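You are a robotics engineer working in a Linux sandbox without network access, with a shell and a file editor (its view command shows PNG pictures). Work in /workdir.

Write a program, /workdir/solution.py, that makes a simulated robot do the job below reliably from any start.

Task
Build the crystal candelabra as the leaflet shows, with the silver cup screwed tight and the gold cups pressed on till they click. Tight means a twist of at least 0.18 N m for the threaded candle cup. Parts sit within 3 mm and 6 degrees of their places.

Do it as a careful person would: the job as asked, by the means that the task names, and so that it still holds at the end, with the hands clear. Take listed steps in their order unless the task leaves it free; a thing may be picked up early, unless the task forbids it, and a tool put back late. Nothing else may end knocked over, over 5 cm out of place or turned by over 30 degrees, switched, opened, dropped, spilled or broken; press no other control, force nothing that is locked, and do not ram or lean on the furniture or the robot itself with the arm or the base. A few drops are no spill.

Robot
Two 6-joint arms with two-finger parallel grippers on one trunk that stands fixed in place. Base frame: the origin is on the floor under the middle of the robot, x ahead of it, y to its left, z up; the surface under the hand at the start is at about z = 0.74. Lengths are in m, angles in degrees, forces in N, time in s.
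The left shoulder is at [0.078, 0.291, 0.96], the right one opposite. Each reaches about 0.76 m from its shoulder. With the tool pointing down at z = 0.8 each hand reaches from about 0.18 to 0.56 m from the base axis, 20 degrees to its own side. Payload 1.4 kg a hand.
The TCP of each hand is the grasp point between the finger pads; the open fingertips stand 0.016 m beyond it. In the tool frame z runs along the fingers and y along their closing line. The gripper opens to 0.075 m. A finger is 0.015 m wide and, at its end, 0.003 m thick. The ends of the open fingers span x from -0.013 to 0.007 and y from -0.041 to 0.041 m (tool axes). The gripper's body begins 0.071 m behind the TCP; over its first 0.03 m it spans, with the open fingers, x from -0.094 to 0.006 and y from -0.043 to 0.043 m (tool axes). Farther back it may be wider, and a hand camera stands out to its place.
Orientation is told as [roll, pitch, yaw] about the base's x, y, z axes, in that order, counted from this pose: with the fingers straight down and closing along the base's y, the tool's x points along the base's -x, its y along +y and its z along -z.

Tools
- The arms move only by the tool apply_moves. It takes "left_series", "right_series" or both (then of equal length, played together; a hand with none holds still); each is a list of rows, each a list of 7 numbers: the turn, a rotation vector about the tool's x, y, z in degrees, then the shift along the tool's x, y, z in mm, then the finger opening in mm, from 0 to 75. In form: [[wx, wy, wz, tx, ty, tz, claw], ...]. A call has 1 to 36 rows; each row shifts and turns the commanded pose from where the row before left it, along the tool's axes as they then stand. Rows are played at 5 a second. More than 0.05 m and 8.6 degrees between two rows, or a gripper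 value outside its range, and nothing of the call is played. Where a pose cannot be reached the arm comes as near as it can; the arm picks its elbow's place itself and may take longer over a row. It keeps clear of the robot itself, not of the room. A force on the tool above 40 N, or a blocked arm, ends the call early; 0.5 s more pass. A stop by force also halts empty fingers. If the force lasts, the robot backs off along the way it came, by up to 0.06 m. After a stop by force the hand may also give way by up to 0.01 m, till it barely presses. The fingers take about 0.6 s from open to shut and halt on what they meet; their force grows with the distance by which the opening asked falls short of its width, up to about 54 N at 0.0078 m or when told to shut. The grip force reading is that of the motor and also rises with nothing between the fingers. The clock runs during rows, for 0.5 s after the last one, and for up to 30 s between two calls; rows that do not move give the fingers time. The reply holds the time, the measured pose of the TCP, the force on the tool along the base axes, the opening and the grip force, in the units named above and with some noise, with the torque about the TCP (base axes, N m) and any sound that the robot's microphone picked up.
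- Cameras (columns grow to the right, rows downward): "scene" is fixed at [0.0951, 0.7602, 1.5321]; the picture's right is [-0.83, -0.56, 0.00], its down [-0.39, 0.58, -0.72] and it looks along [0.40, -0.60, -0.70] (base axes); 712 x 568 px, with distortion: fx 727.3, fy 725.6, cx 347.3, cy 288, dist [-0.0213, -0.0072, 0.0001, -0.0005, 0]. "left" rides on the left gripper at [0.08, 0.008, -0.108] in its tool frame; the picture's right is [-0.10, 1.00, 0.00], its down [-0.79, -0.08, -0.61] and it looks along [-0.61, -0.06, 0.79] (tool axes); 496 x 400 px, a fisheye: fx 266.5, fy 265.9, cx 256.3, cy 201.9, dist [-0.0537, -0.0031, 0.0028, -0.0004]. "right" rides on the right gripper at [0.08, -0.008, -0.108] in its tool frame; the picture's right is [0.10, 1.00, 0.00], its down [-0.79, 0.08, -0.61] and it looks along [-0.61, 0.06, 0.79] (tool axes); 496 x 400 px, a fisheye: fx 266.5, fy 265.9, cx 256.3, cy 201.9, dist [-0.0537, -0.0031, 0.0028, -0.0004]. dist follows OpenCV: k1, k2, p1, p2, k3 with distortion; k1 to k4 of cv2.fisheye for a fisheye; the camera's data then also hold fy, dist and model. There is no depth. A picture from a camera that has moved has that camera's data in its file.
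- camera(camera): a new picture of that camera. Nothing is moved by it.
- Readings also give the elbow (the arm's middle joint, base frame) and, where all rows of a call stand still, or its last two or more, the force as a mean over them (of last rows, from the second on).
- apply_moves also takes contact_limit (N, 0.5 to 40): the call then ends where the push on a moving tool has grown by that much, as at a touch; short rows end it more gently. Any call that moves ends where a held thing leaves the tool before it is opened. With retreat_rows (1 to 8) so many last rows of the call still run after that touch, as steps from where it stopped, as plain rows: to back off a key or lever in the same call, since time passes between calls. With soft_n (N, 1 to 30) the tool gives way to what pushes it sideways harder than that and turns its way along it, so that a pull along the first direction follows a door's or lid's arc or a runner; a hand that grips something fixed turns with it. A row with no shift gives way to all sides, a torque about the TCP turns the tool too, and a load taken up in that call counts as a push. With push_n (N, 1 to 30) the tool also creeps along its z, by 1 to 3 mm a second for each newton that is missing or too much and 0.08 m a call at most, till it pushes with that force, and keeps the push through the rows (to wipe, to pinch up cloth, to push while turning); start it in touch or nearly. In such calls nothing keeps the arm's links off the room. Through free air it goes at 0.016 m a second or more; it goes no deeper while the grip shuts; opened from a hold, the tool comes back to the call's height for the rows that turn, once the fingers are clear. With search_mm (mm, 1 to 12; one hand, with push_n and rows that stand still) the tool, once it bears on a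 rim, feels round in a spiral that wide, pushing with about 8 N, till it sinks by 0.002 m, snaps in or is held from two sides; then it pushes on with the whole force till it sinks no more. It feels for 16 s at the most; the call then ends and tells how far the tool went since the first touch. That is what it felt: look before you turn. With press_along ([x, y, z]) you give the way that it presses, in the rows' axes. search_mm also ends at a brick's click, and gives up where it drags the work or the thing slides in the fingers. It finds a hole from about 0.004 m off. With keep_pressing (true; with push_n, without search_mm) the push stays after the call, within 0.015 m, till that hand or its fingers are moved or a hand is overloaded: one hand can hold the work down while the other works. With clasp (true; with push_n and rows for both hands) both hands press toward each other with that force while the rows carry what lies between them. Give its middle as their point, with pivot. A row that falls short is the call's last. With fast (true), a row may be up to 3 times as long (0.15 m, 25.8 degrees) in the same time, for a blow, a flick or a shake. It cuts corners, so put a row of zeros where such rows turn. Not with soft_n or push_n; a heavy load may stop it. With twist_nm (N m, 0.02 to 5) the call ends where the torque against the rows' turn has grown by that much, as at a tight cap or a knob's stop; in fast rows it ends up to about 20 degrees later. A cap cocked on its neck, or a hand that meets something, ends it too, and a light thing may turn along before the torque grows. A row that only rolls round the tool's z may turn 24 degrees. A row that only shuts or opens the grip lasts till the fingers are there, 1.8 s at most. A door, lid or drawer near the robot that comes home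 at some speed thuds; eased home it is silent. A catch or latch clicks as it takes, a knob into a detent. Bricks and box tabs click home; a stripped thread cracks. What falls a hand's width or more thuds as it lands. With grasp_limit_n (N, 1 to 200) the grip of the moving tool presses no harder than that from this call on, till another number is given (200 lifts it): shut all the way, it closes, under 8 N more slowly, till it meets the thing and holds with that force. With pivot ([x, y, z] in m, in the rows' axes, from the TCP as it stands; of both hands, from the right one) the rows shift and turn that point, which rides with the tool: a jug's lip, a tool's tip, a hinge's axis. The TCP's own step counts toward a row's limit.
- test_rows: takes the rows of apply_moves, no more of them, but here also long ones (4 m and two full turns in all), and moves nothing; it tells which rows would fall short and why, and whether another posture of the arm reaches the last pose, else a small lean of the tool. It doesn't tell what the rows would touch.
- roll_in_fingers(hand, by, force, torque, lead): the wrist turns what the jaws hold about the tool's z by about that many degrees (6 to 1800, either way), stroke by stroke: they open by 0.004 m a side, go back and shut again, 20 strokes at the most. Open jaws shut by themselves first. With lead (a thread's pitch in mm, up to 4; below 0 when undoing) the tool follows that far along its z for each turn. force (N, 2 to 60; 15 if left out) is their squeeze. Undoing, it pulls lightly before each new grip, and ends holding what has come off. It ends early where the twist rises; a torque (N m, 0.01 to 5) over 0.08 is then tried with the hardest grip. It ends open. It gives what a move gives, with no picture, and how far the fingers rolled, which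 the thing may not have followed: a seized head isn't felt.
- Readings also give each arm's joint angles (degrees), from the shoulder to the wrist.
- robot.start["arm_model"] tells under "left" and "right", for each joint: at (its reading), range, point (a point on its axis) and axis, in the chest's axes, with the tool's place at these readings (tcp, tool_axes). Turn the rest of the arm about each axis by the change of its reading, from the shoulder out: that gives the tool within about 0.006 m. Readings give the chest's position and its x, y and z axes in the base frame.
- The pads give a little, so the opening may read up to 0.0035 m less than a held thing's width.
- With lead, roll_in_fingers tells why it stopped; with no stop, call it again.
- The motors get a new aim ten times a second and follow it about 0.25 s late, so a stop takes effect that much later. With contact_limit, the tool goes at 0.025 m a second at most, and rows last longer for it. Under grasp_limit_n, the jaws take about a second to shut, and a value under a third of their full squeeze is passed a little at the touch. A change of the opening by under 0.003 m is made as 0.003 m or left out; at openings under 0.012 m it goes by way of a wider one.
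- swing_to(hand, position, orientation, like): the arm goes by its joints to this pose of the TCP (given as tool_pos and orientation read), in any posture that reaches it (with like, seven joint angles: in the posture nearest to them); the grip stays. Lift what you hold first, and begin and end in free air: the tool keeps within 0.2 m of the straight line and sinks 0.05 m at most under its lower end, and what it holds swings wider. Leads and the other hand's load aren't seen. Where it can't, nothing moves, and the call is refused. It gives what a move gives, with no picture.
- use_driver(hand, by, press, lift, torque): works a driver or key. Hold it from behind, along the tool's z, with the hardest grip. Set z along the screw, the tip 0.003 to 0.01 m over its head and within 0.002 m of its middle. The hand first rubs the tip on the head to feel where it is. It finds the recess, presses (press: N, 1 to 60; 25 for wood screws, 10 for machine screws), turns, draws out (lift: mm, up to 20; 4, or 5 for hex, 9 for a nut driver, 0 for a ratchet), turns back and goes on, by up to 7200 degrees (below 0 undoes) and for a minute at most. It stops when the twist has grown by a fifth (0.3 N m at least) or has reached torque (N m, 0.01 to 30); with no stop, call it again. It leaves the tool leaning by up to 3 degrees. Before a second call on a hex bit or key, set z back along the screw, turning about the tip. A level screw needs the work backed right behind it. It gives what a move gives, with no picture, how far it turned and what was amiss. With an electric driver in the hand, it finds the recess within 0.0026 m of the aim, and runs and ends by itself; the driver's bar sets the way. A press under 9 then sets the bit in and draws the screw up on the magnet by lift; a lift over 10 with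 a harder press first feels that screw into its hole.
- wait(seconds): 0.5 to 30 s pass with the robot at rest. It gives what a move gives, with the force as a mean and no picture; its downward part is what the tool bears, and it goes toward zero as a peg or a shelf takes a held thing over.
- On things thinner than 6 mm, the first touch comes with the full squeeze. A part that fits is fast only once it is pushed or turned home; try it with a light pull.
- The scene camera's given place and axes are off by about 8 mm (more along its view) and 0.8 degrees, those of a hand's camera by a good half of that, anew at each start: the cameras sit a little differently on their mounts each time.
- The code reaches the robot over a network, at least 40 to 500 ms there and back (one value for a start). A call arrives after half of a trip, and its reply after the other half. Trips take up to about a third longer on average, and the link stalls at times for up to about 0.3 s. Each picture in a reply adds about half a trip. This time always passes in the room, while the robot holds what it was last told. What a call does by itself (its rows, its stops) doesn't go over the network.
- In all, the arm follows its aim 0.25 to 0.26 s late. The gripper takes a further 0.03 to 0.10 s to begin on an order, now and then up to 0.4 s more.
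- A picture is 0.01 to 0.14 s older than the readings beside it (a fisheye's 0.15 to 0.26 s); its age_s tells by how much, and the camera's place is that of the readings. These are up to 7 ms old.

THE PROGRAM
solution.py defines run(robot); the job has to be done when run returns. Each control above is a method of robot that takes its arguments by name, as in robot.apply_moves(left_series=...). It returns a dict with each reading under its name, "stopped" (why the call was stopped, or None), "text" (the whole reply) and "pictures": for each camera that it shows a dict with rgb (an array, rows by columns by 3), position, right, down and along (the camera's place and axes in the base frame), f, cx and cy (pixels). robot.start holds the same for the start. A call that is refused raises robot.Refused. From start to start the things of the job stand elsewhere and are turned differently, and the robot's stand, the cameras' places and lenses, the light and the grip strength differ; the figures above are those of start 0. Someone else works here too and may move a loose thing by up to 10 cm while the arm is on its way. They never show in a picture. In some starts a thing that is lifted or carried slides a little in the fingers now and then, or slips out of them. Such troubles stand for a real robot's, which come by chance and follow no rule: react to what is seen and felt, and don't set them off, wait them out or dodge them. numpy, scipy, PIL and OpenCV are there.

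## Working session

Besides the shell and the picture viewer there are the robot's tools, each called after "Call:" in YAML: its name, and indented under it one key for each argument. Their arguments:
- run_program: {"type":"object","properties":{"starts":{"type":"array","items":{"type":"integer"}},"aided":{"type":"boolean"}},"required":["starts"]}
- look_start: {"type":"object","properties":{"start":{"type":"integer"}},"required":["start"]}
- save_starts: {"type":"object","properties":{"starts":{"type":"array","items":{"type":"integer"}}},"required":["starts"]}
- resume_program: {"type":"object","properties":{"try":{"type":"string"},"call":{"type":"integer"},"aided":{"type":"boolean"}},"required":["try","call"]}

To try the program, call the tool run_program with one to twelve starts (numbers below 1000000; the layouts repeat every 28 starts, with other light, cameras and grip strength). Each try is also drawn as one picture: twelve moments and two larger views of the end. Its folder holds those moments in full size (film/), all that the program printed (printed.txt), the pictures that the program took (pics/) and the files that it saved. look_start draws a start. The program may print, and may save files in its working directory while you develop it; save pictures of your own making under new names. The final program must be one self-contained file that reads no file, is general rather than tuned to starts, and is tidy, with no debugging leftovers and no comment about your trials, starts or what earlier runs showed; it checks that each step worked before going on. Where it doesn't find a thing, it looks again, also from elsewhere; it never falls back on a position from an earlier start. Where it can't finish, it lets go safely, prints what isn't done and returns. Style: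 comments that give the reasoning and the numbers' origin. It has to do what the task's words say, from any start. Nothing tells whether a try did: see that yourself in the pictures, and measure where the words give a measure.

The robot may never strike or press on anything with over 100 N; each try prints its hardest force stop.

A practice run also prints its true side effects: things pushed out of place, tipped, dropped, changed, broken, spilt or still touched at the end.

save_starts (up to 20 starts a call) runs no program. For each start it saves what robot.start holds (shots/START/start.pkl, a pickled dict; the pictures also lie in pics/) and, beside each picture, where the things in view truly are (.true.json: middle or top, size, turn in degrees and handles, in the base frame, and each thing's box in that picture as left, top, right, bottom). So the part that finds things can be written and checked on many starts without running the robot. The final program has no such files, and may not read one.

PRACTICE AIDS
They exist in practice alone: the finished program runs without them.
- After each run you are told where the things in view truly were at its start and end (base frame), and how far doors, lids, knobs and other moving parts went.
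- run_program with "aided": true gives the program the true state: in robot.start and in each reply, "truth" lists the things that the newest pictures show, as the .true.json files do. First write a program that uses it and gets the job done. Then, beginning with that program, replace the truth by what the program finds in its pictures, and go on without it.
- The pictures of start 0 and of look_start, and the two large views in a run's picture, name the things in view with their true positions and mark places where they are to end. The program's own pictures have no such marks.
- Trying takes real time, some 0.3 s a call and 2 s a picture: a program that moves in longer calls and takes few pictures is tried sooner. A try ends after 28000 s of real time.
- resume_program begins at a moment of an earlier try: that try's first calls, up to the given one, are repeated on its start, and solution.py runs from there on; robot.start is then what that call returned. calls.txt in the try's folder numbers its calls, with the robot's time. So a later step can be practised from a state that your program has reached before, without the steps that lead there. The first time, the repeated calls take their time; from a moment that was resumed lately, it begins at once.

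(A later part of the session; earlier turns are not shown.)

```bash
cd /workdir; cat src/65_skills.py src/x_dev.py
```

```text
class Fitter(Rig):
    """Brings parts from the table to their seats."""

    def put_costs(self, arm, part, seats, pitch, holds):
        """The grips with which an arm can set a part at one of the seats, cheapest first."""
        obstacles, found = self.obstacles(but=[part]), []
        wish = {g: g.cost + 0.5 * ((g.pitch / DEG - pitch[0]) / pitch[1]) ** 2 for g in grips_of(part.shape) if g.hold in holds}
        for grip in sorted(wish, key=wish.get):
            if wish[grip] < 4 and grip.fits:
                cost, _ = self.way_to_put(arm, grip, seats, obstacles)
                if np.isfinite(cost):
                    found.append((cost + wish[grip], grip))
        return sorted(found, key=lambda f: f[0])

    def take_costs(self, arm, part):
        obstacles = self.obstacles()
        costs = {g: self.way_to_take(arm, part, g, obstacles)[0] + g.cost for g in grips_of(part.shape) if g.fits}
        return {g: cost for g, cost in costs.items() if np.isfinite(cost)}

    def meetings(self, giver, tool, width, puts):
        """Ways for the other hand to take a part over (all in the part's frame): cost, grip, tool pose, approach."""
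        hand = Obstacles([body.dots() for body in gripper(giver.hand, tool, width + 2 * MM)])
        found = []
        for cost, grip in puts[:24]:
            tools = spins_of(grip.shape) @ grip.tool
            path = Pose(tools.R[:, None], tools.p[:, None] - tools.axis[:, None] * np.array([0, 8, 18, 32])[:, None] * MM)
            path = Pose(path[...].R.reshape(-1, 3, 3), path.p.reshape(-1, 3))
            bodies = gripper(giver.other.hand, path, grip.width + 12 * MM)
            gaps = [hand.gap(body, 20 * MM).reshape(-1, 4).min(1) for body in bodies]
            room = np.minimum(np.minimum(*gaps[:2]), np.minimum(*gaps[2:]) - 10 * MM)
            costs = cost + crowding(room, 3 * MM) * 1.5
            found += [(c, grip, tools[k]) for k, c in enumerate(costs) if np.isfinite(c)]
        return sorted(found, key=lambda f: f[0])

    def plan(self, part, seats, pitch, holds=(0,)):
        """Which arm takes a part, with which grip, and whether it hands the part over."""
        takes = {arm: self.take_costs(arm, part) for arm in self.arms.values()}
        puts = {arm: self.put_costs(arm, part, seats, pitch, holds) for arm in self.arms.values()}
        plans = [(takes[arm][grip] + cost, arm, grip, None) for arm in takes for cost, grip in puts[arm] if grip in takes[arm]]
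        for arm in takes:
            for grip in sorted(takes[arm], key=takes[arm].get)[:14]:
                if puts[arm.other] and takes[arm][grip] + puts[arm.other][0][0] + HANDOVER < min([p[0] for p in plans] + [np.inf]):
                    for meeting in self.meetings(arm, grip.tool, grip.width, puts[arm.other])[:1]:
                        plans.append((takes[arm][grip] + meeting[0] + HANDOVER, arm, grip, puts[arm.other]))
        if not plans:
            raise Trouble(f"no hand can bring the {part} to its place")
        return min(plans, key=lambda p: p[0])

    def hand_over(self, giver, puts):
        taker, part, random = giver.other, giver.held, np.random.default_rng(2)
        meetings = self.meetings(giver, giver.grip.inv(), giver.gap, puts)[:60]
        if not meetings:
            raise Trouble(f"no room for a second hand on the {part}")
        # Try the part in many places and attitudes in front of the chest.
        count = 40000
        which = random.integers(len(meetings), size=count)
        taking = Pose(np.array([m[2].R for m in meetings]), np.array([m[2].p for m in meetings]))[which]
        place = random.uniform([0.3, -0.25, 0.84], [0.52, 0.25, 1.08], (count, 3))
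        R = attitude((-SIDE[taker.hand] * 50 + random.normal(0, 40, count)) * DEG, random.uniform(0, 120, count) * DEG,
                     random.uniform(-120, 120, count) * DEG)
        tools = Pose(R, place)
        qs = (taker.joints(tools), taker.joints(tools.shifted(-tools.axis * 32 * MM)),
              giver.joints(tools @ taking.inv() @ giver.grip.inv()))
        cost = (np.array([m[0] for m in meetings])[which] + strain(taker, qs[0]) + strain(taker, qs[1]) + strain(giver, qs[2])
                + 4 * place[:, 2] + 0.1 * np.nan_to_num(qs[0][:, 4:] ** 2 + qs[2][:, 4:] ** 2).sum(1)
                + 0.5 * np.nan_to_num(norm((qs[2] - giver.q) * JOINT_LEVERS)))
        for built in self.parts:
            cost += 0.2 * built.built * (norm(place[:, :2] - built.middle[:2]) < 0.09)
        obstacles = self.obstacles()
        order = np.argsort(cost)[:min(400, np.isfinite(cost).sum())]
        order = order[np.minimum(taker.clearance(qs[1][order], obstacles), giver.clearance(qs[2][order], obstacles)) > 25 * MM]
        for k in order:
            links = Obstacles([body.dots() for body in giver.bodies(qs[2][k])[4:]])
            if taker.clearance(np.array([qs[0][k], qs[1][k]]), links).min() > 20 * MM:
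                break
        else:
            raise Trouble(f"no place to hand the {part} over")
        _, grip, local = meetings[which[k]]
        self.travel(giver, qs[2][k])
        taker.claw = grip.width + 12 * MM
        tool = part.pose @ local
        self.travel(taker, taker.joints(tool.shifted(-tool.axis * 32 * MM)))
        self.see_held(giver, [self.picture(giver), self.picture(taker)])
        tool = part.pose @ local
        taker.glide(tool.shifted(-tool.axis * 16 * MM))
        taker.glide(tool)
        taker.settle(tool, 1.2 * MM)
        self.close_on(taker, part, grip, 20)
        giver.held = None
        giver.set_claw(giver.gap + 10 * MM)
        self.back_off(giver)
        taker.glide(taker.tool, load=taker.weight())
        self.see_held(taker, [self.picture(taker), self.picture(giver)])

    def watch(self, arm, spot):
        """Put the other hand where it sees the spot from the side, square to this hand's line of sight."""
        own = unit(((arm.tool @ arm.model.mount).p - spot) * [1, 1, 0])

        def merit(out):
            return -4 * (out @ own + 0.35) ** 2 - 6 * (out[:, 2] - 0.35) ** 2

        hiding = arm.bodies() + self.parts
        spots = spot + np.array([(x, y, 3) for x in (-9, 9) for y in (-9, 9)]) * MM
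        self.travel(arm.other, self.viewpoint(arm.other, spot, merit, hiding=hiding, spots=spots))

    def see_build(self, pictures):
        """Follow the work as a whole, which no single stray edge can lead astray."""
        foot = next(p for p in self.parts if p.shape is FOOT)
        whole = self.family(foot)
        others = self.others(*whole)
        search(Guess(whole, freedom(np.array([2, 2, 0.5]) * MM)), pictures, others)
        # The cross arm is loose on the rod until the silver cup clamps it.
        swinging = [self.family(p) for p in whole if p.shape is CROSS_ARM]
        guesses = [Guess([p for p in whole if p not in sum(swinging, [])], freedom(np.array([1, 1, 0.5]) * MM))]
        for bodies in swinging:
            guesses.append(Guess(bodies, freedom(0.4 * MM, 1 * DEG, 2.5 * DEG), bodies[0].pose.p))
            search(guesses[1], pictures, self.others(*bodies))
        fit(guesses, pictures, others, reach=3, play=2)
        return guesses

    def aim(self, arm, seat, host):
        """Look at the held part and its seat's mouth with both cameras; `host` is moved to where the mouth shows."""
        pictures, part = [self.picture(arm), self.picture(arm.other)], arm.held
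        if host is None:
            self.see_build(pictures)
            host = Body(seat.host.shape, seat.host.pose)
        held, mouth = self.held_guess(arm), Guess([host], freedom(0.7 * MM), host.pose @ seat.mouth, 35 * MM)
        others = self.others(part, seat.host)
        search(held, pictures, others + [host])
        search(mouth, pictures, others + [part], 150)
        fit([held, mouth], pictures, others, reach=3, play=2)
        arm.grip = arm.tool.inv() @ part.pose
        return host

    def upright_at(self, arm, place, up=UP):
        """The tool pose that holds the part upright with its lowest point at a place."""
        pose = arm.held.pose
        return Pose(swing(pose.axis, up) @ pose.R, place) @ arm.grip.inv()

    def line_up(self, arm, seat, host=None):
        """Bring the held part just above its seat's mouth; returns the host as the cameras see it there."""
        part, up = arm.held, seat.host.pose.axis
        host = self.aim(arm, seat, host)
        arm.glide(self.upright_at(arm, host.pose @ seat.mouth + up * 6 * MM, up))
        mouth = self.aim(arm, seat, host).pose @ seat.mouth
        # Always coming down, so that friction holds the joints back the same way as in the entry.
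        for rise in (4, 3, 2.5, 2):
            if norm((part.pose.p - mouth)[:2]) < seat.play:
                break
            arm.glide(self.upright_at(arm, mouth + up * rise * MM, up))
        return host

    def lower(self, arm, depth, step=4 * MM):
        """Move the held part straight down; returns how far it fell short."""
        before = arm.held.pose.p
        arm.glide(arm.tool.shifted(-UP * depth), step)
        return depth - (before - arm.held.pose.p)[2]

    def enter(self, arm, seat):
        """Start the held part on its seat. A blocked part shows as lag, since the soft wrist gives first."""
        part, host = arm.held, None
        for _ in range(4):
            host = self.line_up(arm, seat, host)
            mouth, lag = host.pose @ seat.mouth, arm.lag
            for depth in (3 * MM, min(8 * MM, seat.depth - 1.5 * MM)):
                self.lower(arm, part.pose.p[2] - mouth[2] + depth, 2.5 * MM)
                print("   entering", (part.pose.p - mouth) / MM, (arm.lag - lag)[3:] / MM)
                if mouth[2] - part.pose.p[2] < depth - 2.5 * MM or norm((part.pose.p - mouth)[:2]) > 3 * MM + seat.play:
                    break
            else:
                return host
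            arm.aim = arm.aim.plus(-arm.lag)
            arm.glide(self.upright_at(arm, mouth + UP * 14 * MM))
            host = None
        raise Trouble(f"the {part} does not go onto its place")

    def sink(self, arm, seat, host):
        """Take the part down as far as the hand has room to; it slides the rest."""
        part = arm.held
        depths = np.linspace(0, part.pose.p[2] - (host.pose @ seat.place)[2], 40)
        q = arm.joints(arm.tool.shifted(-UP * depths[:, None]))
        ok = arm.model.slack(q) > 1 * DEG
        ok[ok] = arm.clearance(q[ok], self.obstacles(arm), arm.gap + 6 * MM) > 2.5 * MM
        left = depths[max(0, np.argmin(np.r_[ok, False]) - 1)] - 1 * MM
        print("   room for", round(left / MM), "of", round(depths[-1] / MM))
        while left > 1 * MM:
            depth = min(left, 40 * MM)
            left -= depth
            if self.lower(arm, depth, 6 * MM) > 4 * MM:
                break
        print("   sunk", (part.pose.p - host.pose @ seat.place) / MM, arm.lag[3:] / MM)

    def leave(self, arm, seat):
        """Let go, and see whether the part has come to sit in its place."""
        part = self.let_go(arm)
        place = seat.host.pose @ seat.place
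        part.pose = Pose(swing(part.pose.axis, seat.host.pose.axis) @ part.pose.R, place)
        self.back_off(arm)
        pictures = [self.picture(arm), self.picture(arm.other)]
        guess = Guess([part], freedom(np.array([1, 1, 2.5]) * MM, 2 * DEG, 3 * DEG * (part.shape is CROSS_ARM)))
        self.see_build(pictures)
        search(guess, pictures, self.others(part))
        fit([guess], pictures, self.others(part), play=2)
        part.built, part.host = True, seat.host
        print("   SEATED", part, (part.pose.p - seat.host.pose @ seat.place) / MM, round(angle_between(part.pose.axis, UP) / DEG, 1))

    def press(self, arm):
        """Push a gold cup straight down its peg until it clicks.

        That takes some 10 N; at about 21 N the foot would tip over its rim.
        """
        arm.set_claw(0, grasp_limit_n=45)
        tool, lag = arm.tool, arm.lag * [1, 1, 1, 1, 1, 0]
        for push in (4, 7, 10, 12, 14, 16, 18, 19.5):
            if "snap" in self.heard:
                break
            tool = tool.shifted(UP * (arm.tool.p - tool.p)[2])
            arm.load = np.r_[UP * push, arm.grip.p]
            arm.play([arm.command(arm.joints(tool), arm.load).plus(lag)] * 3)
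            tell(arm, f"push {push}")
        arm.glide(arm.tool, load=NO_LOAD)

    def stroke_range(self, arm, cup):
        """The longest run of tool poses round the cup, clockwise from above, that an arm can pass through."""
        tools = Pose(about(2, np.arange(240, -240, -7.5) * DEG), cup.pose.p) @ FROM_ABOVE.tool
        q = arm.joints(tools)
        ok = (arm.model.slack(q) > 4 * DEG) & (arm.model.slack(arm.joints(tools.shifted(UP * 3 * MM))) > 3 * DEG)
        ok[ok] = arm.clearance(q[ok], self.obstacles(but=[cup]), 43 * MM) > 4 * MM
        runs, _ = ndimage.label(ok)
        return tools[np.nonzero(runs == 1 + np.argmax(np.bincount(runs, minlength=2)[1:]))[0]]

    def screw(self, cup):
        """Run the silver cup down its thread stroke by stroke, then tighten it."""
        arm, tools = max(((arm, self.stroke_range(arm, cup)) for arm in self.arms.values()), key=lambda c: len(c[1].p))
        count, top = len(tools.p), cup.pose.p[2]
        above = [arm.joints(tools.shifted(UP * 32 * MM)), arm.joints(tools.shifted(UP * 16 * MM))]
        at = np.argmin(strain(arm, above[0]) + strain(arm, above[1]) + 0.01 * np.arange(count))
        self.park(arm.other)
        arm.claw = 43 * MM
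        self.travel(arm, above[0][at])
        self.see_build([self.picture(arm)])
        tools, sunk = tools.shifted(cup.pose.p - (tools[0] @ FROM_ABOVE.tool.inv()).p), 0.0
        arm.glide(tools[at], 6 * MM)

        def stroke(to, down=0.0, **options):
            steps = np.linspace(at, to, abs(to - at) + 1).astype(int)
            line = tools[steps].shifted(-UP * np.linspace(sunk, sunk + down, len(steps))[:, None])
            line = arm.command(arm.joints(line), NO_LOAD)
            stopped = arm.play([line[k] for k in [*range(len(steps)), -1, -1]], **options)
            return stopped, int(np.argmin(norm(tools.R[:, :, 0] - arm.tool.R[:, 0])))

        for _ in range(24):
            _, at = stroke(0)
            arm.set_claw(0, grasp_limit_n=30)
            stopped, at = stroke(count - 1, THREAD * count * 7.5 / 360, twist_nm=0.12)
            sunk = min(sunk + THREAD * at * 7.5 / 360, 5 * MM)
            arm.set_claw(43 * MM)
            if stopped:
                break
        _, at = stroke(max(0, count // 2 - 6))
        arm.set_claw(0, grasp_limit_n=200)
        while at < count - 1:
            at += 1
            stroke(at)
            twist = arm.reading("ft_torque")[2]
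            tell(arm, f"twist {twist}")
            if twist > 0.33:
                break
        arm.aim = arm.aim.plus(-arm.lag)
        arm.set_claw(43 * MM)
        cup.pose = cup.pose.shifted(-UP * sunk)
        self.back_off(arm)


class Seat:
    """Where a part belongs on its host (mm, host's frame), and the height at which it first engages."""

    def __init__(self, host, place, top, play=0.6):
        self.host, self.place, self.play = host, np.array(place) * MM, play * MM
        self.mouth = np.r_[self.place[:2], top * MM]
        self.depth = self.mouth[2] - self.place[2]


HANDOVER = 1.5

THREAD = 1.25 * MM
FROM_ABOVE = square_grip(HOLDS[SILVER_CUP][0], 0, (-2, 2), 0.0)

# ---------------- development harness (never part of the final program) ----------------
import pickle, os, time, traceback
np.set_printoptions(precision=2,suppress=True,linewidth=170)
SHAPES={s.name:s for s in COLOURS}
class Counted:
    def __init__(s,robot,n=0): s.r,s.n,s.start,s.pics,s.spent=robot,n,robot.start,[],0.
    def __getattr__(s,name):
        if name=='Refused': return s.r.Refused
        def f(**kw):
            t=time.time();r=getattr(s.r,name)(**kw);s.n+=1;s.spent+=time.time()-t
            if name!='camera' and name!='test_rows':
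                extra=[l for l in r['text'].split('\n') if not l.startswith(('t:','left_','right_','chest','left joints','right joints'))]
                if extra: print(f'   [{s.n}] {name}:',' | '.join(extra))
            return r
        return f
def P2(p): return None if p is None else (p.R,p.p)
def snapshot(rig,**more):
    ix=lambda p:None if p is None else rig.parts.index(p)
    return dict(n=rig.robot.n,parts=[(p.shape.name,P2(p.pose),{k:(ix(v) if k=='host' else v) for k,v in vars(p).items() if k not in('shape','pose')}) for p in rig.parts],clutter=rig.clutter,
        arms={h:dict(err=a.model.errors,aim=P2(a.aim),claw=a.claw,load=a.load,held=ix(a.held),grip=P2(a.grip),way=(a.way.hold,a.way.pitch,a.way.spot[::2]/MM,a.way.cost) if a.held else None) for h,a in rig.arms.items()},reading={k:v for k,v in rig.reading.items() if k not in('pictures','truth')},**more)
def restore(rig,d):
    rig.parts=[]
    for n,p,v in d['parts']: rig.parts.append(Part(SHAPES[n],Pose(*p)));vars(rig.parts[-1]).update(v)
    for p in rig.parts: p.host=None if p.host is None else rig.parts[p.host]
    rig.clutter=d['clutter']
    if 'reading' in d: rig.reading=d['reading']
    for h,a in rig.arms.items():
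        e=d['arms'][h];a.model.set(e['err'])
        if 'aim' in e:
            a.aim,a.claw,a.load=Pose(*e['aim']),e['claw'],e['load']
            if e['held'] is not None: a.held=rig.parts[e['held']];a.grip=Pose(*e['grip']);a.way=Grip(a.held.shape,*e['way']) if isinstance(e['way'],tuple) else grips_of(a.held.shape)[0]
    rig.robot.n=d.get('n',0)
def checkpoint(rig,name,**more):
    pickle.dump(snapshot(rig,**more),open(f'ck_{name}.pkl','wb'));print(f'== checkpoint {name} at call {rig.robot.n} t={rig.reading["t"]}')
def overlay(p,bodies,others=(),size=400,zoom=None,centre=None,gain=1.3,draw=True):
    c=p.project(bodies[0].middle if centre is None else centre)
    r=zoom or min(150,max(14,1.25*bodies[0].shape.radius*p.focal[0]/norm(bodies[0].middle-p.camera.p)))
    k=size/(2*r);M=np.array([[-k,0,size/2+k*c[0]],[0,-k,size/2+k*c[1]]])
    im=cv2.warpAffine(np.clip(p.rgb*gain,0,255).astype('u1'),M,(size,size),flags=cv2.INTER_CUBIC)
    if draw:
        pts,t,w=visible_edges(bodies,p,list(others))
        for x in p.project(pts)@M[:,:2].T+M[:,2]: cv2.circle(im,(int(x[0]*8),int(x[1]*8)),5,(0,255,0),-1,cv2.LINE_AA,3)
    return im
DEV={'n':0,'rig':None}
_picture=Rig.picture
def picture(self,arm):
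    data=self.robot.camera(camera=arm.hand)['pictures'][arm.hand]
    p=Picture(data,arm.model,arm.gap,arm.other.bodies(),arm.load);p.n=self.robot.n;DEV['rig']=self
    os.makedirs('raw',exist_ok=True)
    d=snapshot(self,data=data,hand=arm.hand);d['clutter']=None
    pickle.dump(d,open(f'raw/{p.n:04d}.pkl','wb'))
    return p
Rig.picture=picture
_fit=fit
def fit(guesses,pictures,others=(),**kw):
    out=_fit(guesses,pictures,others,**kw)
    if DEV['rig'] is not None and len(pictures)<=3 and not DEV.get('quiet'):
        os.makedirs('dbg',exist_ok=True)
        print(f'   fit@{[p.n for p in pictures]}','; '.join(f"{g.bodies[0].shape.name} s={g.score:.2f} n={g.seen:.0f} d={(g.free@g.state)[3:]/MM} r={(g.free@g.state)[:3]/DEG}" for g in guesses))
        for p,nu in zip(pictures,out):
            keep=p.camera;p.camera=Pose(turn(-nu[:3])@keep.R,keep.p-nu[3:])
            im=overlay(p,[b for g in guesses for b in g.bodies],others,size=320,zoom=None if len(guesses)==1 else 65 if guesses[-1].within<1 else 170);p.camera=keep
            cv2.putText(im,f'{p.n} {p.hand[0]} '+' '.join(f'{g.score:.2f}' for g in guesses),(3,14),0,.5,(255,255,0),1,cv2.LINE_AA)
            DEV['n']+=1;cv2.imwrite(f'dbg/{p.n:04d}_{DEV["n"]:03d}.jpg',im[:,:,::-1],[1,93])
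    return out

def jlag(a): return (inverse(a.model.stated,a.aim)-inverse(a.model.stated,a.command(a.q,a.load)))/DEG
def tell(a,tag): print(f'   {tag}: lag',a.lag[3:]/MM,'jlag',jlag(a),'tau',load_torque(a.model.base,a.q,a.load)[1:5],'F',a.reading('contact_force'),'gap',round(a.gap/MM,1))
```

```bash
cd /workdir; cat tmp/e8.py tmp/e6.py tmp/e14.py tmp/sv.py tmp/stock.py tmp/lib.py
```

```text
def named(rig,shape): return [p for p in rig.parts if p.shape is shape and not p.built]
def bring(rig,part,seat,pitch,holds=(0,),yaws=None):
    spins=SPINS if yaws is None else Pose(about(2,np.array(yaws)*DEG),np.zeros((len(yaws),3)))
    tops=Pose(np.eye(3),seat.host.pose@seat.mouth-UP*min(seat.depth,12*MM))@spins
    t=time.process_time();cost,arm,grip,puts=rig.plan(part,tops,pitch if isinstance(pitch,tuple) else (pitch,25),holds)
    print('PLAN',part,round(cost,2),arm.hand,grip.hold,round(grip.pitch/DEG),grip.spot/MM,bool(puts),round(time.process_time()-t,1))
    rig.take(arm,part,grip,60 if part.shape is CROSS_ARM else 20);tell(arm,'lifted');rig.see_held(arm,[rig.picture(arm)])
    if puts: rig.hand_over(arm,puts);arm=arm.other;print('   taken over',round(arm.way.pitch/DEG),arm.way.spot/MM)
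    _,pose=rig.way_to_put(arm,arm.way,tops,rig.obstacles())
    tool=Pose(pose.R,seat.host.pose@seat.mouth+UP*18*MM)@arm.way.tool
    rig.travel(arm,arm.joints(tool));rig.watch(arm,seat.host.pose@seat.mouth)
    return arm
def run(robot):
    rig=Fitter(Counted(robot));restore(rig,pickle.load(open(CK,'rb')));L,R=rig.arms['left'],rig.arms['right']
    foot=[p for p in rig.parts if p.shape is FOOT][0]
    foot.pose=Pose(swing(foot.pose.axis,UP)@foot.pose.R,foot.pose.p)
    for p in rig.parts:
        if not p.built and p.shape is not CANDLE and height(p)<.01: p.pose=p.pose.shifted(-UP*height(p))
    B=lambda s:[p for p in rig.parts if p.shape is s and p.built]
    rod=lambda z:Seat(foot,(0,0,z),ROD_TOP)
    def steps():
        yield 'ball1',named(rig,LARGE_BALL)[-1:],rod(26),30,{}
        yield 'ring',named(rig,RING),rod(60),30,{}
        yield 'ball2',named(rig,LARGE_BALL),rod(74),30,{}
        yield 'arm',named(rig,CROSS_ARM),rod(108),30,dict(yaws=[80,90,100,-80,-90,-100],holds=(0,1))
        A=B(CROSS_ARM)[0]
        for k,e in enumerate(sorted(EYES,key=lambda e:-(A.pose@(e*MM))[0])): yield f'drop{k}',sorted(named(rig,DROP),key=lambda p:p.middle[0]),Seat(A,e+[0,0,10-47],10,1.5),(15,60),{}
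        yield 'small',named(rig,SMALL_BALL),rod(124),30,{}
        yield 'dish0',named(rig,DISH),rod(154),30,{}
        for k,e in enumerate(POSTS): yield f'dish{k+1}',named(rig,DISH),Seat(A,e+[0,0,28],42,.8),30,{}
        yield 'silver',named(rig,SILVER_CUP),rod(163),(20,25),{}
        for k,e in enumerate(POSTS): yield f'gold{k}',named(rig,GOLD_CUP),Seat(A,e+[0,0,34],42),(20,25),{}
        for k,c in enumerate(B(SILVER_CUP)+B(GOLD_CUP)): z=22 if c.shape is SILVER_CUP else 16;yield f'candle{k}',named(rig,CANDLE),Seat(c,(0,0,z),z+19,.8),(45,25),{}
    on=False
    for name,parts,seat,pitch,kw in steps():
        on=on or name==FIRST
        if not on or name in SKIP: continue
        try:
            print('#####',name);arm=bring(rig,parts[0],seat,pitch,**kw)
            rig.heard='';host=rig.enter(arm,seat);rig.sink(arm,seat,host)
            if parts[0].shape is GOLD_CUP: rig.press(arm)
            rig.leave(arm,seat)
            if parts[0].shape is SILVER_CUP: rig.screw(parts[0])
            checkpoint(rig,name)
        except Exception: traceback.print_exc(file=__import__('sys').stdout);break
        if name==LAST: break
    print('robot time spent',rig.robot.spent,time.process_time())

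def named(rig,shape): return [p for p in rig.parts if p.shape is shape]
def choose(rig,arm,part,pitches,hold=0):
    obs=rig.obstacles();best=(np.inf,None)
    for g in grips_of(part.shape):
        if g.hold==hold and round(g.pitch/DEG) in pitches and g.fits:
            c=rig.way_to_take(arm,part,g,obs)[0]+g.cost
            if c<best[0]: best=(c,g)
    print('grip',part,arm.hand,best[0],best[1] and (best[1].pitch/DEG,best[1].spot));return best[1]
def inspect(rig,arm):
    part=arm.held;o=arm.other
    rig.see_held(arm,[rig.picture(arm)])
    s=SIDE[arm.hand];tool=Pose(attitude(-s*35*DEG,50*DEG),[.40,.06*s,1.0]);rig.travel(arm,arm.joints(tool));tell(arm,'shown')
    for ax in (lambda d:-8*np.abs(d@part.pose.axis)-4*np.abs(d@arm.tool.R[:,1]),lambda d:4*d@part.pose.axis-2*np.abs(d@arm.tool.R[:,1]),lambda d:-4*d@part.pose.axis-2*np.abs(d@arm.tool.R[:,1])):
        try: rig.travel(o,rig.viewpoint(o,part.middle,ax,(.10,.16),hiding=arm.bodies()))
        except Trouble as e: print(e);continue
        rig.see_held(arm,[rig.picture(o),rig.picture(arm)])
    rig.park(o)
def put_down(rig,arm,pose):
    tool=pose@arm.grip.inv();rig.travel(arm,arm.joints(tool.shifted(UP*.03)));arm.glide(tool.shifted(UP*.006))
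    lag0=arm.lag[5];tell(arm,'above')
    for k in range(8):
        arm.glide(arm.tool.shifted(-UP*.002));tell(arm,f'down {height(arm.held)/MM:.1f}')
        if arm.lag[5]-lag0<-2.5*MM: break
    rig.let_go(arm);rig.back_off(arm)
def run(robot):
    rig=Rig(Counted(robot));restore(rig,pickle.load(open('/workdir/tmp/world0.pkl','rb')));L,R=rig.arms['left'],rig.arms['right']
    for a in (R,L): a.set_claw(40*MM);rig.park(a)
    foot=named(rig,FOOT)[0];rig.refit(foot,[rig.picture(L),rig.picture(R)],2*MM)
    rig.take(L,foot,choose(rig,L,foot,(36,42)),60);tell(L,'lifted')
    rig.see_held(L,[rig.picture(L),rig.picture(R)])
    put_down(rig,L,Pose(about(2,-20*DEG)@foot.pose.R,[.35,.03,TABLE]));rig.park(L)
    rig.refit(foot,[rig.picture(L),rig.picture(R)],2*MM);checkpoint(rig,'foot')
    for arm,part,pitches in ((R,named(rig,LARGE_BALL)[1],(42,48)),(R,named(rig,RING)[0],(30,36)),(R,named(rig,DISH)[0],(24,30)),(L,named(rig,DROP)[0],(-96,-90,-84,84,90,96)),
        (R,named(rig,SILVER_CUP)[0],(-96,-90,-84,84,90,96)),(R,named(rig,GOLD_CUP)[0],(-96,-90,-84,84,90,96)),(R,named(rig,CANDLE)[0],(30,36,42))):
        try:
            rig.take(arm,part,choose(rig,arm,part,pitches),20);tell(arm,'lifted')
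            home=part.pose.shifted(-UP*.03);inspect(rig,arm);put_down(rig,arm,home)
            checkpoint(rig,part.shape.name.replace(' ','_'))
        except Exception: traceback.print_exc(file=__import__('sys').stdout);break
    print('robot time spent',rig.robot.spent,time.process_time())
LOG=[]
def picture(self,arm):
    r=self.robot.camera(camera=arm.hand)
    LOG.append(dict(data=r['pictures'][arm.hand],hand=arm.hand,reading={k:v for k,v in self.reading.items() if k not in('pictures','truth')},truth=r.get('truth')))
Rig.picture=picture
def run(robot):
    rig=Surveyor(Counted(robot));rig.first_look()
    pickle.dump(LOG,open('survey.pkl','wb'))
from lib import *
import os
from lib import _R
NAMES={'candelabra foot':FOOT,'large crystal ball':LARGE_BALL,'spacer ring':RING,'cross arm':CROSS_ARM,'small crystal ball':SMALL_BALL,'drip dish':DISH,'taper candle':CANDLE,'crystal drop':DROP,'threaded candle cup':SILVER_CUP,'push-on candle cup':GOLD_CUP}
def survey(s,calibrated=True):
    """rig, pictures, truth of the saved survey of a start"""
    f=sorted(glob.glob(f'/workdir/runs/*_start{s}/survey.pkl'))[-1];L=pickle.load(open(f,'rb'))
    rig=Surveyor(_R(L[0]['reading']));P=[];T={}
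    c=f.replace('survey','cal');known=calibrated and os.path.exists(c)
    if known:
        E,N=pickle.load(open(c,'rb'))
        for h in HANDS: rig.arms[h].model.set(E[h])
    for e in L:
        rig.reading=e['reading'];a=rig.arms[e['hand']];P.append(Picture(e['data'],a.model,a.gap,a.other.bodies()))
        for t in e['truth'] or []: T[(t['name'],tuple(np.round(np.array(t['centre'])/.004)))]=t
    if known:
        for p,n in zip(P,N): p.place(n)
    elif calibrated:
        t=time.time();cal=Calibration({h:a.model for h,a in rig.arms.items()})
        for p in P: cal.add(p)
        r=cal.solve();print('calibrated',s,round(r,2),len(cal.points),int(cal.support.min()),round(time.time()-t,1))
        pickle.dump(({h:a.model.errors for h,a in rig.arms.items()},cal.nudges),open(c,'wb'))
    return rig,P,list(T.values())
def world(s,cls=None,pictures=True):
    """levelled rig of a start after take_stock, with its pictures"""
    d=pickle.load(open(f'/workdir/tmp/worlds/{s}.pkl','rb'));rig=(cls or Surveyor)(_R(d['reading']))
    if not pictures: restore(rig,d);return rig
    r0,P,T=survey(s);restore(rig,d)
    X=rig.arms['left'].model.base@r0.arms['left'].model.base.inv()
    for p in P: p.camera,p.tool=X@p.camera,X@p.tool
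    return rig,P,T
from sv import *
import io,contextlib
for s in map(int,sys.argv[1:]):
    rig,P,T=survey(s);t0=time.time();out=io.StringIO()
    with contextlib.redirect_stdout(out): rig.take_stock(P)
    open(f'worlds/{s}.txt','w').write(out.getvalue())
    A,B=[],[]
    for p in rig.parts:
        d=[(norm(np.array(t['centre'])[:2]-p.middle[:2]),k) for k,t in enumerate(T) if NAMES[t['name']] is p.shape]
        if d and min(d)[0]<.025: A.append(p.middle);B.append(T[min(d)[1]]['centre'])
    A,B=np.array(A),np.array(B);R=Rotation.align_vectors(B-B.mean(0),A-A.mean(0))[0].as_matrix();res=(A-A.mean(0))@R.T-(B-B.mean(0))
    print('start',s,len(rig.parts),'matched',len(A),'t',round(time.time()-t0),'shift',(B-A).mean(0)/MM,'rot',rotvec(R)/DEG,'res',np.abs(res).max(0)/MM,'clutter',len(rig.clutter))
    print('  ',' '.join(f'{p.shape.name[:4]}{p.score:.2f}'.replace('0.','.') for p in rig.parts))
    pickle.dump(snapshot(rig),open(f'worlds/{s}.pkl','wb'))
import glob,pickle,sys,time
sys.path.insert(0,'/workdir/tmp')
from sheet import sheet
for _f in sorted(glob.glob('/workdir/src/[0-9]*.py')): exec(compile(open(_f).read(),_f,'exec'))
np.set_printoptions(precision=2,suppress=True,linewidth=170)
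def overlay(p,bodies,others=(),size=400,zoom=None,centre=None,gain=1.3,draw=True):
    """crop round the bodies with their model edges"""
    c=p.project(bodies[0].middle if centre is None else centre)
    r=zoom or max(14,1.25*bodies[0].shape.radius*p.focal[0]/norm(bodies[0].middle-p.camera.p))
    k=size/(2*r);M=np.array([[-k,0,size/2+k*c[0]],[0,-k,size/2+k*c[1]]])
    im=cv2.warpAffine(np.clip(p.rgb*gain,0,255).astype('u1'),M,(size,size),flags=cv2.INTER_CUBIC)
    if draw:
        pts,t,w=visible_edges(bodies,p,list(others))
        for x in p.project(pts)@M[:,:2].T+M[:,2]: cv2.circle(im,(int(x[0]*8),int(x[1]*8)),8,(0,255,0),-1,cv2.LINE_AA,3)
    return im
exec(open('/workdir/src/x_dev.py').read().split("DEV={")[0].split("def overlay")[0])
class _R:
    def __init__(s,reading): s.start=reading;s.n=0
def raw(run,n,cls=None):
    """rig and picture as they were at that picture of a dev run"""
    d=pickle.load(open(glob.glob(f'/workdir/runs/{run}*/raw/{n:04d}.pkl')[0],'rb'))
    if d['clutter'] is None: d['clutter']=np.zeros((0,3))
    rig=(cls or Fitter)(_R(d['reading']));restore(rig,d);a=rig.arms[d['hand']]
    p=Picture(d['data'],a.model,a.gap,a.other.bodies(),a.load);p.n=n
    return rig,p
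def raws(run): return sorted(int(f[-8:-4]) for f in glob.glob(f'/workdir/runs/{run}*/raw/*.pkl'))
```

View /workdir/start0/pics/000_scene.png

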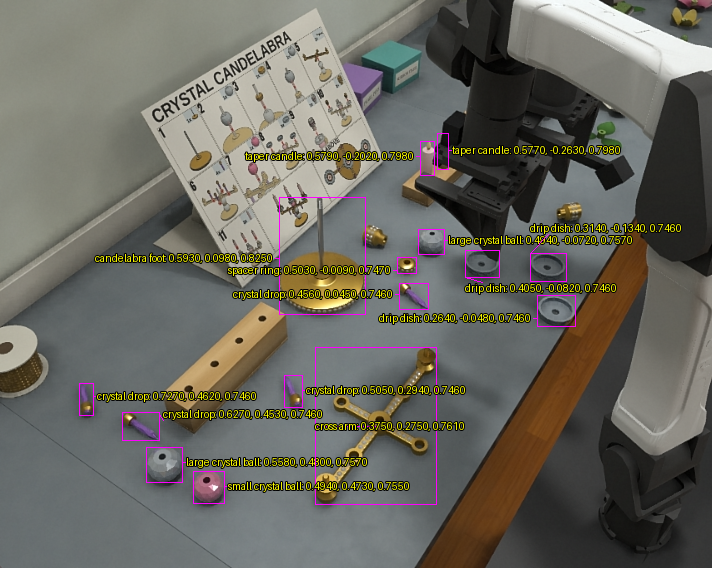

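```bash
cd /workdir; ls runs | tail -40 | tr '\n' ' '; echo; ls runs/029_start0; tail -60 runs/029_start0/printed.txt | cut -c1-220; cat tmp/tk.py tmp/t4.py tmp/top.py tmp/dbg.py
```

```text
023_start0 024_start0 025_start0 026_start0 027_start0 028_start0 029_start0 030_start0 030_start1 030_start22 030_start9 031_start0 031_start12 031_start2 031_start22 031_start3 031_start4 031_start5 031_start6 031_start7 031_start9 032_start1 032_start10 032_start11 032_start13 032_start14 032_start15 032_start16 032_start17 032_start8 033_start18 033_start19 033_start20 033_start21 033_start23 033_start24 033_start25 033_start26 033_start27 034_start0 
calls.txt
ck_candle0.pkl
ck_candle1.pkl
ck_candle2.pkl
ck_gold1.pkl
dbg
film
film.png
pics
printed.txt
raw
solution.py
   sunk [-0.06 -0.58  1.15] [-0.48 -0.09 -1.09]
   push 4: lag [-0.39 -0.17  0.08] jlag [ 0.02  0.06 -0.1   0.17  0.01 -0.65] tau [-1.37 -1.11 -0.13 -0.  ] F [2.2 0.4 4.2] gap 26.9
   push 7: lag [-0.9  -0.57  0.15] jlag [-0.11 -0.12  0.12 -0.    0.12 -0.79] tau [-2.39 -1.93 -0.22 -0.01] F [ 2.1 -0.3  6.5] gap 26.9
   push 10: lag [-0.93 -0.31 -0.06] jlag [-0.02 -0.23  0.32 -0.19 -0.   -0.7 ] tau [-3.42 -2.76 -0.31 -0.01] F [-2.1  1.4  6.3] gap 26.9
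   push 12: lag [-0.29 -0.32  0.27] jlag [ 0.02 -0.03 -0.02  0.06 -0.01 -0.66] tau [-4.1  -3.32 -0.38 -0.01] F [1.2 0.2 9.3] gap 26.9
   [471] apply_moves: heard: snap
   push 14: lag [-1.13 -1.    0.76] jlag [-0.13 -0.32  0.24 -0.11 -0.01 -0.72] tau [-4.78 -3.86 -0.42 -0.01] F [ 0.4 -0.1 10.1] gap 26.9
   fit@[475, 476] foot s=0.44 n=1946 d=[ 0.24 -0.   -0.16] r=[0. 0. 0.]; cross arm s=0.50 n=2002 d=[ 0.31 -0.02  0.05] r=[-0.01 -0.09 -0.02]
   fit@[475, 476] gold cup s=0.53 n=533 d=[-0.01  0.96 -0.48] r=[0.   0.93 0.  ]
   SEATED gold cup [-0.11  0.55 -0.52] 1.1
== checkpoint gold1 at call 476 t=874.2
##### candle0
PLAN candle 0.04 right 0 42 [-2.  0.  1.] False 2.8
   fit@[479] candle s=0.29 n=392 d=[ 1.42 -0.14  0.  ] r=[0. 0. 0.]
   lifted: lag [ 0.36 -0.02  1.28] jlag [-0.11 -0.14  0.   -0.03  0.29  0.11] tau [0.12 0.09 0.03 0.  ] F [-0.3  0.6 -2.3] gap 20.1
   fit@[484] candle s=0.44 n=317 d=[-0.54  0.87  0.92] r=[-0.93  0.18 -0.04]
   fit@[487, 488] foot s=0.39 n=1774 d=[ 0.14  0.19 -0.12] r=[0. 0. 0.]; cross arm s=0.46 n=3306 d=[ 0.11  0.01 -0.18] r=[ 0.12 -0.05  0.16]
   fit@[487, 488] candle s=0.46 n=566 d=[-0.24  1.26  1.03] r=[-0.7   0.41 -0.05]; silver cup s=0.41 n=559 d=[ 0.21 -0.35 -0.05] r=[0. 0. 0.]
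   fit@[490, 491] candle s=0.48 n=561 d=[-0.07  0.28 -0.33] r=[-0.24 -0.02  0.  ]; silver cup s=0.44 n=469 d=[0.23 0.14 0.13] r=[0. 0. 0.]
   entering [-0.42  0.32 -2.78] [ 0.67 -0.67 -0.24]
   entering [-0.79  0.09 -7.48] [ 1.05 -0.44 -0.75]
   room for 11 of 12
   sunk [-0.61  0.61  0.97] [1.66 0.74 0.85]
   fit@[498, 499] foot s=0.39 n=1831 d=[ 0.07  0.12 -0.18] r=[0. 0. 0.]; cross arm s=0.49 n=3742 d=[-0.01 -0.04 -0.11] r=[-0.04  0.03  0.03]
   fit@[498, 499] candle s=0.42 n=631 d=[ 0.33 -0.34 -2.76] r=[0.71 0.59 0.  ]
   SEATED candle [-1.07  0.43 -2.69] 0.9
== checkpoint candle0 at call 499 t=915.5
##### candle1
PLAN candle 0.04 right 0 42 [-2.  0.  1.] False 2.7
   fit@[501] candle s=0.47 n=391 d=[-0.6  0.5  0. ] r=[0. 0. 0.]
   lifted: lag [ 1.53 -0.29  2.48] jlag [-0.02 -0.12 -0.28  0.11 -0.13  0.13] tau [0.12 0.09 0.03 0.  ] F [ 5.4  0.6 -1.2] gap 20.1
   fit@[506] candle s=0.59 n=324 d=[-2.11  0.69  0.93] r=[-0.46  2.12  0.  ]
   fit@[509, 510] foot s=0.49 n=1029 d=[-0.3  -0.19  0.16] r=[0. 0. 0.]; cross arm s=0.50 n=3128 d=[-0.15 -0.03 -0.08] r=[0.12 0.37 0.21]
   fit@[509, 510] candle s=0.44 n=562 d=[0.13 0.76 1.45] r=[ 3.74 -3.63  0.01]; gold cup s=0.53 n=571 d=[ 0.07 -0.23 -0.33] r=[0. 0. 0.]
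   fit@[512, 513] candle s=0.48 n=542 d=[ 0.05  0.12 -0.4 ] r=[ 0.22 -0.07 -0.  ]; gold cup s=0.52 n=468 d=[ 0.23 -0.27 -0.16] r=[0. 0. 0.]
   entering [ 0.35 -0.21 -2.59] [-0.73 -0.09 -0.41]
   entering [ 0.    0.29 -6.93] [-0.25 -0.38 -1.53]
   room for 11 of 12
   sunk [ 0.16 -0.06  0.35] [ 0.2   0.2  -0.93]
   fit@[520, 521] foot s=0.40 n=987 d=[-0.26  0.05  0.13] r=[0. 0. 0.]; cross arm s=0.49 n=2868 d=[-0.06  0.05 -0.02] r=[ 0.05  0.01 -0.02]
   fit@[520, 521] candle s=0.47 n=642 d=[-0.31  0.02 -3.44] r=[ 0.47 -0.24  0.  ]
   SEATED candle [-0.23  0.81 -3.29] 0.7
== checkpoint candle1 at call 521 t=954.4
##### candle2
PLAN candle 0.04 right 0 42 [-2.  0.  1.] False 2.6
   fit@[523] candle s=0.46 n=396 d=[-1.2   0.83  0.  ] r=[0. 0. 0.]
   lifted: lag [0.34 0.76 1.61] jlag [ 0.14 -0.24  0.15 -0.21 -0.26  0.37] tau [ 0.12  0.09  0.03 -0.  ] F [ 1.7 -0.2 -2.5] gap 20.1
   fit@[528] candle s=0.58 n=312 d=[-0.02  1.45  2.  ] r=[ 0.47 -2.51 -0.05]
   fit@[531, 532] foot s=0.37 n=878 d=[ 0.58 -0.27 -0.35] r=[0. 0. 0.]; cross arm s=0.44 n=2166 d=[ 0.07 -0.02  0.02] r=[-0.21 -0.55 -0.52]
   fit@[531, 532] candle s=0.53 n=592 d=[0.69 1.53 0.06] r=[-0.25  0.09 -0.02]; gold cup s=0.44 n=607 d=[-0.26 -0.38 -0.05] r=[0. 0. 0.]
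   fit@[534, 535] candle s=0.59 n=592 d=[0.77 2.25 0.11] r=[-2.25  1.58  0.02]; gold cup s=0.43 n=548 d=[ 0.23 -0.06 -0.2 ] r=[0. 0. 0.]
   entering [-0.69 -0.43 -4.84] [0.67 0.38 1.91]
   entering [-0.39 -0.64 -7.44] [0.36 0.61 1.35]
   room for 11 of 12
   sunk [-0.51 -0.04 -0.26] [ 0.01 -0.37  0.7 ]
   fit@[541, 542] foot s=0.39 n=1649 d=[0.25 0.09 0.02] r=[0. 0. 0.]; cross arm s=0.45 n=2406 d=[ 0.22 -0.13 -0.07] r=[-0.19  0.04 -0.05]
   fit@[541, 542] candle s=0.54 n=637 d=[-0.35 -0.02 -3.03] r=[-0.12 -0.86  0.  ]
   SEATED candle [-0.4   0.65 -3.01] 0.1
== checkpoint candle2 at call 542 t=995.5
robot time spent 130.615061044693 28.022281425
from sv import *
def best(rig,p,gs,obs): return cheapest(r for a in rig.arms.values() for r in reaches(a,p,{g:g.cost for g in gs},obs))
for s in map(int,sys.argv[1:]):
    rig=world(s,pictures=False);obs=rig.obstacles();t=time.time();out=[]
    for p in rig.parts:
        if p.shape not in HOLDS: continue
        r=best(rig,p,grips_of(p.shape),obs)
        if r is None or r.cost>2.5:
            r2=best(rig,p,pinches_of(p.shape),obs)
            out.append(f"{p.shape.name[:5]}({p.middle[0]:.2f},{p.middle[1]:.2f}) {r and round(r.cost,1)} / "+(f"{r2.cost:.1f} sk{r2.grip.skew/DEG:.0f} z{r2.grip.hold[0][2]}" if r2 else 'NONE'))
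    print(s,f'{time.time()-t:.0f}s',' | '.join(out),flush=True)
from t3 import *
C[9].append((.77,.16))
for s in map(int,sys.argv[1:]):
    rig=world(s,pictures=False)
    for xy in C[s]:
        if xy is None:
            b=[p for p in rig.parts if p.shape is EMPTY_BLOCK][0];a=b.pose.R[:,0]*np.sign(b.pose.R[1,0]);yaw=math.atan2(a[1],a[0])-math.pi/2
            p=Part(DROP,resting(DROP,84.5*DEG,yaw).shifted((b.middle+a*.1075)*[1,1,0]));rig.parts.append(p)
        else: p=min(rig.parts,key=lambda p:norm(p.middle[:2]-xy))
        t=time.time();r=pinch(rig.arms['left'],p,rig.obstacles(),0)
        print(s,xy,f'{time.time()-t:.0f}s',r and f'cost {r.cost:.1f} own {r.grip.cost:.1f} z{r.grip.place[2]/MM:.0f} skew{np.arcsin(r.tool.R[:,1]@p.pose.axis)/DEG:.0f} tilt{np.arcsin(r.tool.R[2,1])/DEG:.0f} lean{np.arccos(-r.tool.axis[2])/DEG:.0f} spot{r.grip.spot[::2]/MM} open{r.opening/MM:.0f} lift{r.lift/MM:.1f} q{(r.arm.joints(r.tool)/DEG).round()}',flush=True)
from sv import *
def top(rig,bodies=(),k=700,label=''):
    im=np.full((int(.66*k),int(1.3*k),3),255,'u1')
    px=lambda p:np.stack([(.65-p[...,1])*k,(.84-p[...,0])*k],-1)
    for x in px(rig.clutter).astype(int): cv2.circle(im,tuple(x),1,(200,200,200),-1)
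    for b in list(rig.parts)+list(bodies):
        col=(255,0,0) if b not in rig.parts else (150,0,200) if b.shape is DROP else (0,0,0)
        if b.shape is DROP:
            for x in px(b.dots()): cv2.circle(im,tuple(x.astype(int)),0,col)
        else:
          for so in b.shape.solids: cv2.polylines(im,[cv2.convexHull((px(b.pose@so.creases[0])*8).astype(np.int32))],True,col,1,cv2.LINE_AA,3)
        if b in rig.parts and b.shape in(GOLD_CUP,SILVER_CUP): cv2.putText(im,b.shape.name[0],tuple(px(b.middle).astype(int)-[4,-4]),0,.4,(200,100,0))
    cv2.drawMarker(im,tuple(px(np.array([.355,.026])).astype(int)),(0,160,0))
    cv2.putText(im,str(label),(5,20),0,.7,(0,0,0),2)
    return im
if __name__=='__main__': sheet([top(world(int(s),pictures=False),label=s) for s in sys.argv[1:]],2,'a.png')
import sys,glob,cv2,os
from sheet import sheet
run=glob.glob(f'/workdir/runs/{sys.argv[1]}*')[0];a,b=(int(sys.argv[2]),int(sys.argv[3])) if len(sys.argv)>3 else (0,9999)
F=[f for f in sorted(glob.glob(run+'/dbg/*.jpg'),key=lambda f:int(f[:-4].split('_')[-1])) if a<=int(os.path.basename(f)[:4])<=b]
print(len(F));sheet([cv2.imread(f)[:,:,::-1] for f in F[:30]],min(len(F),5),'/workdir/tmp/a.png')
```

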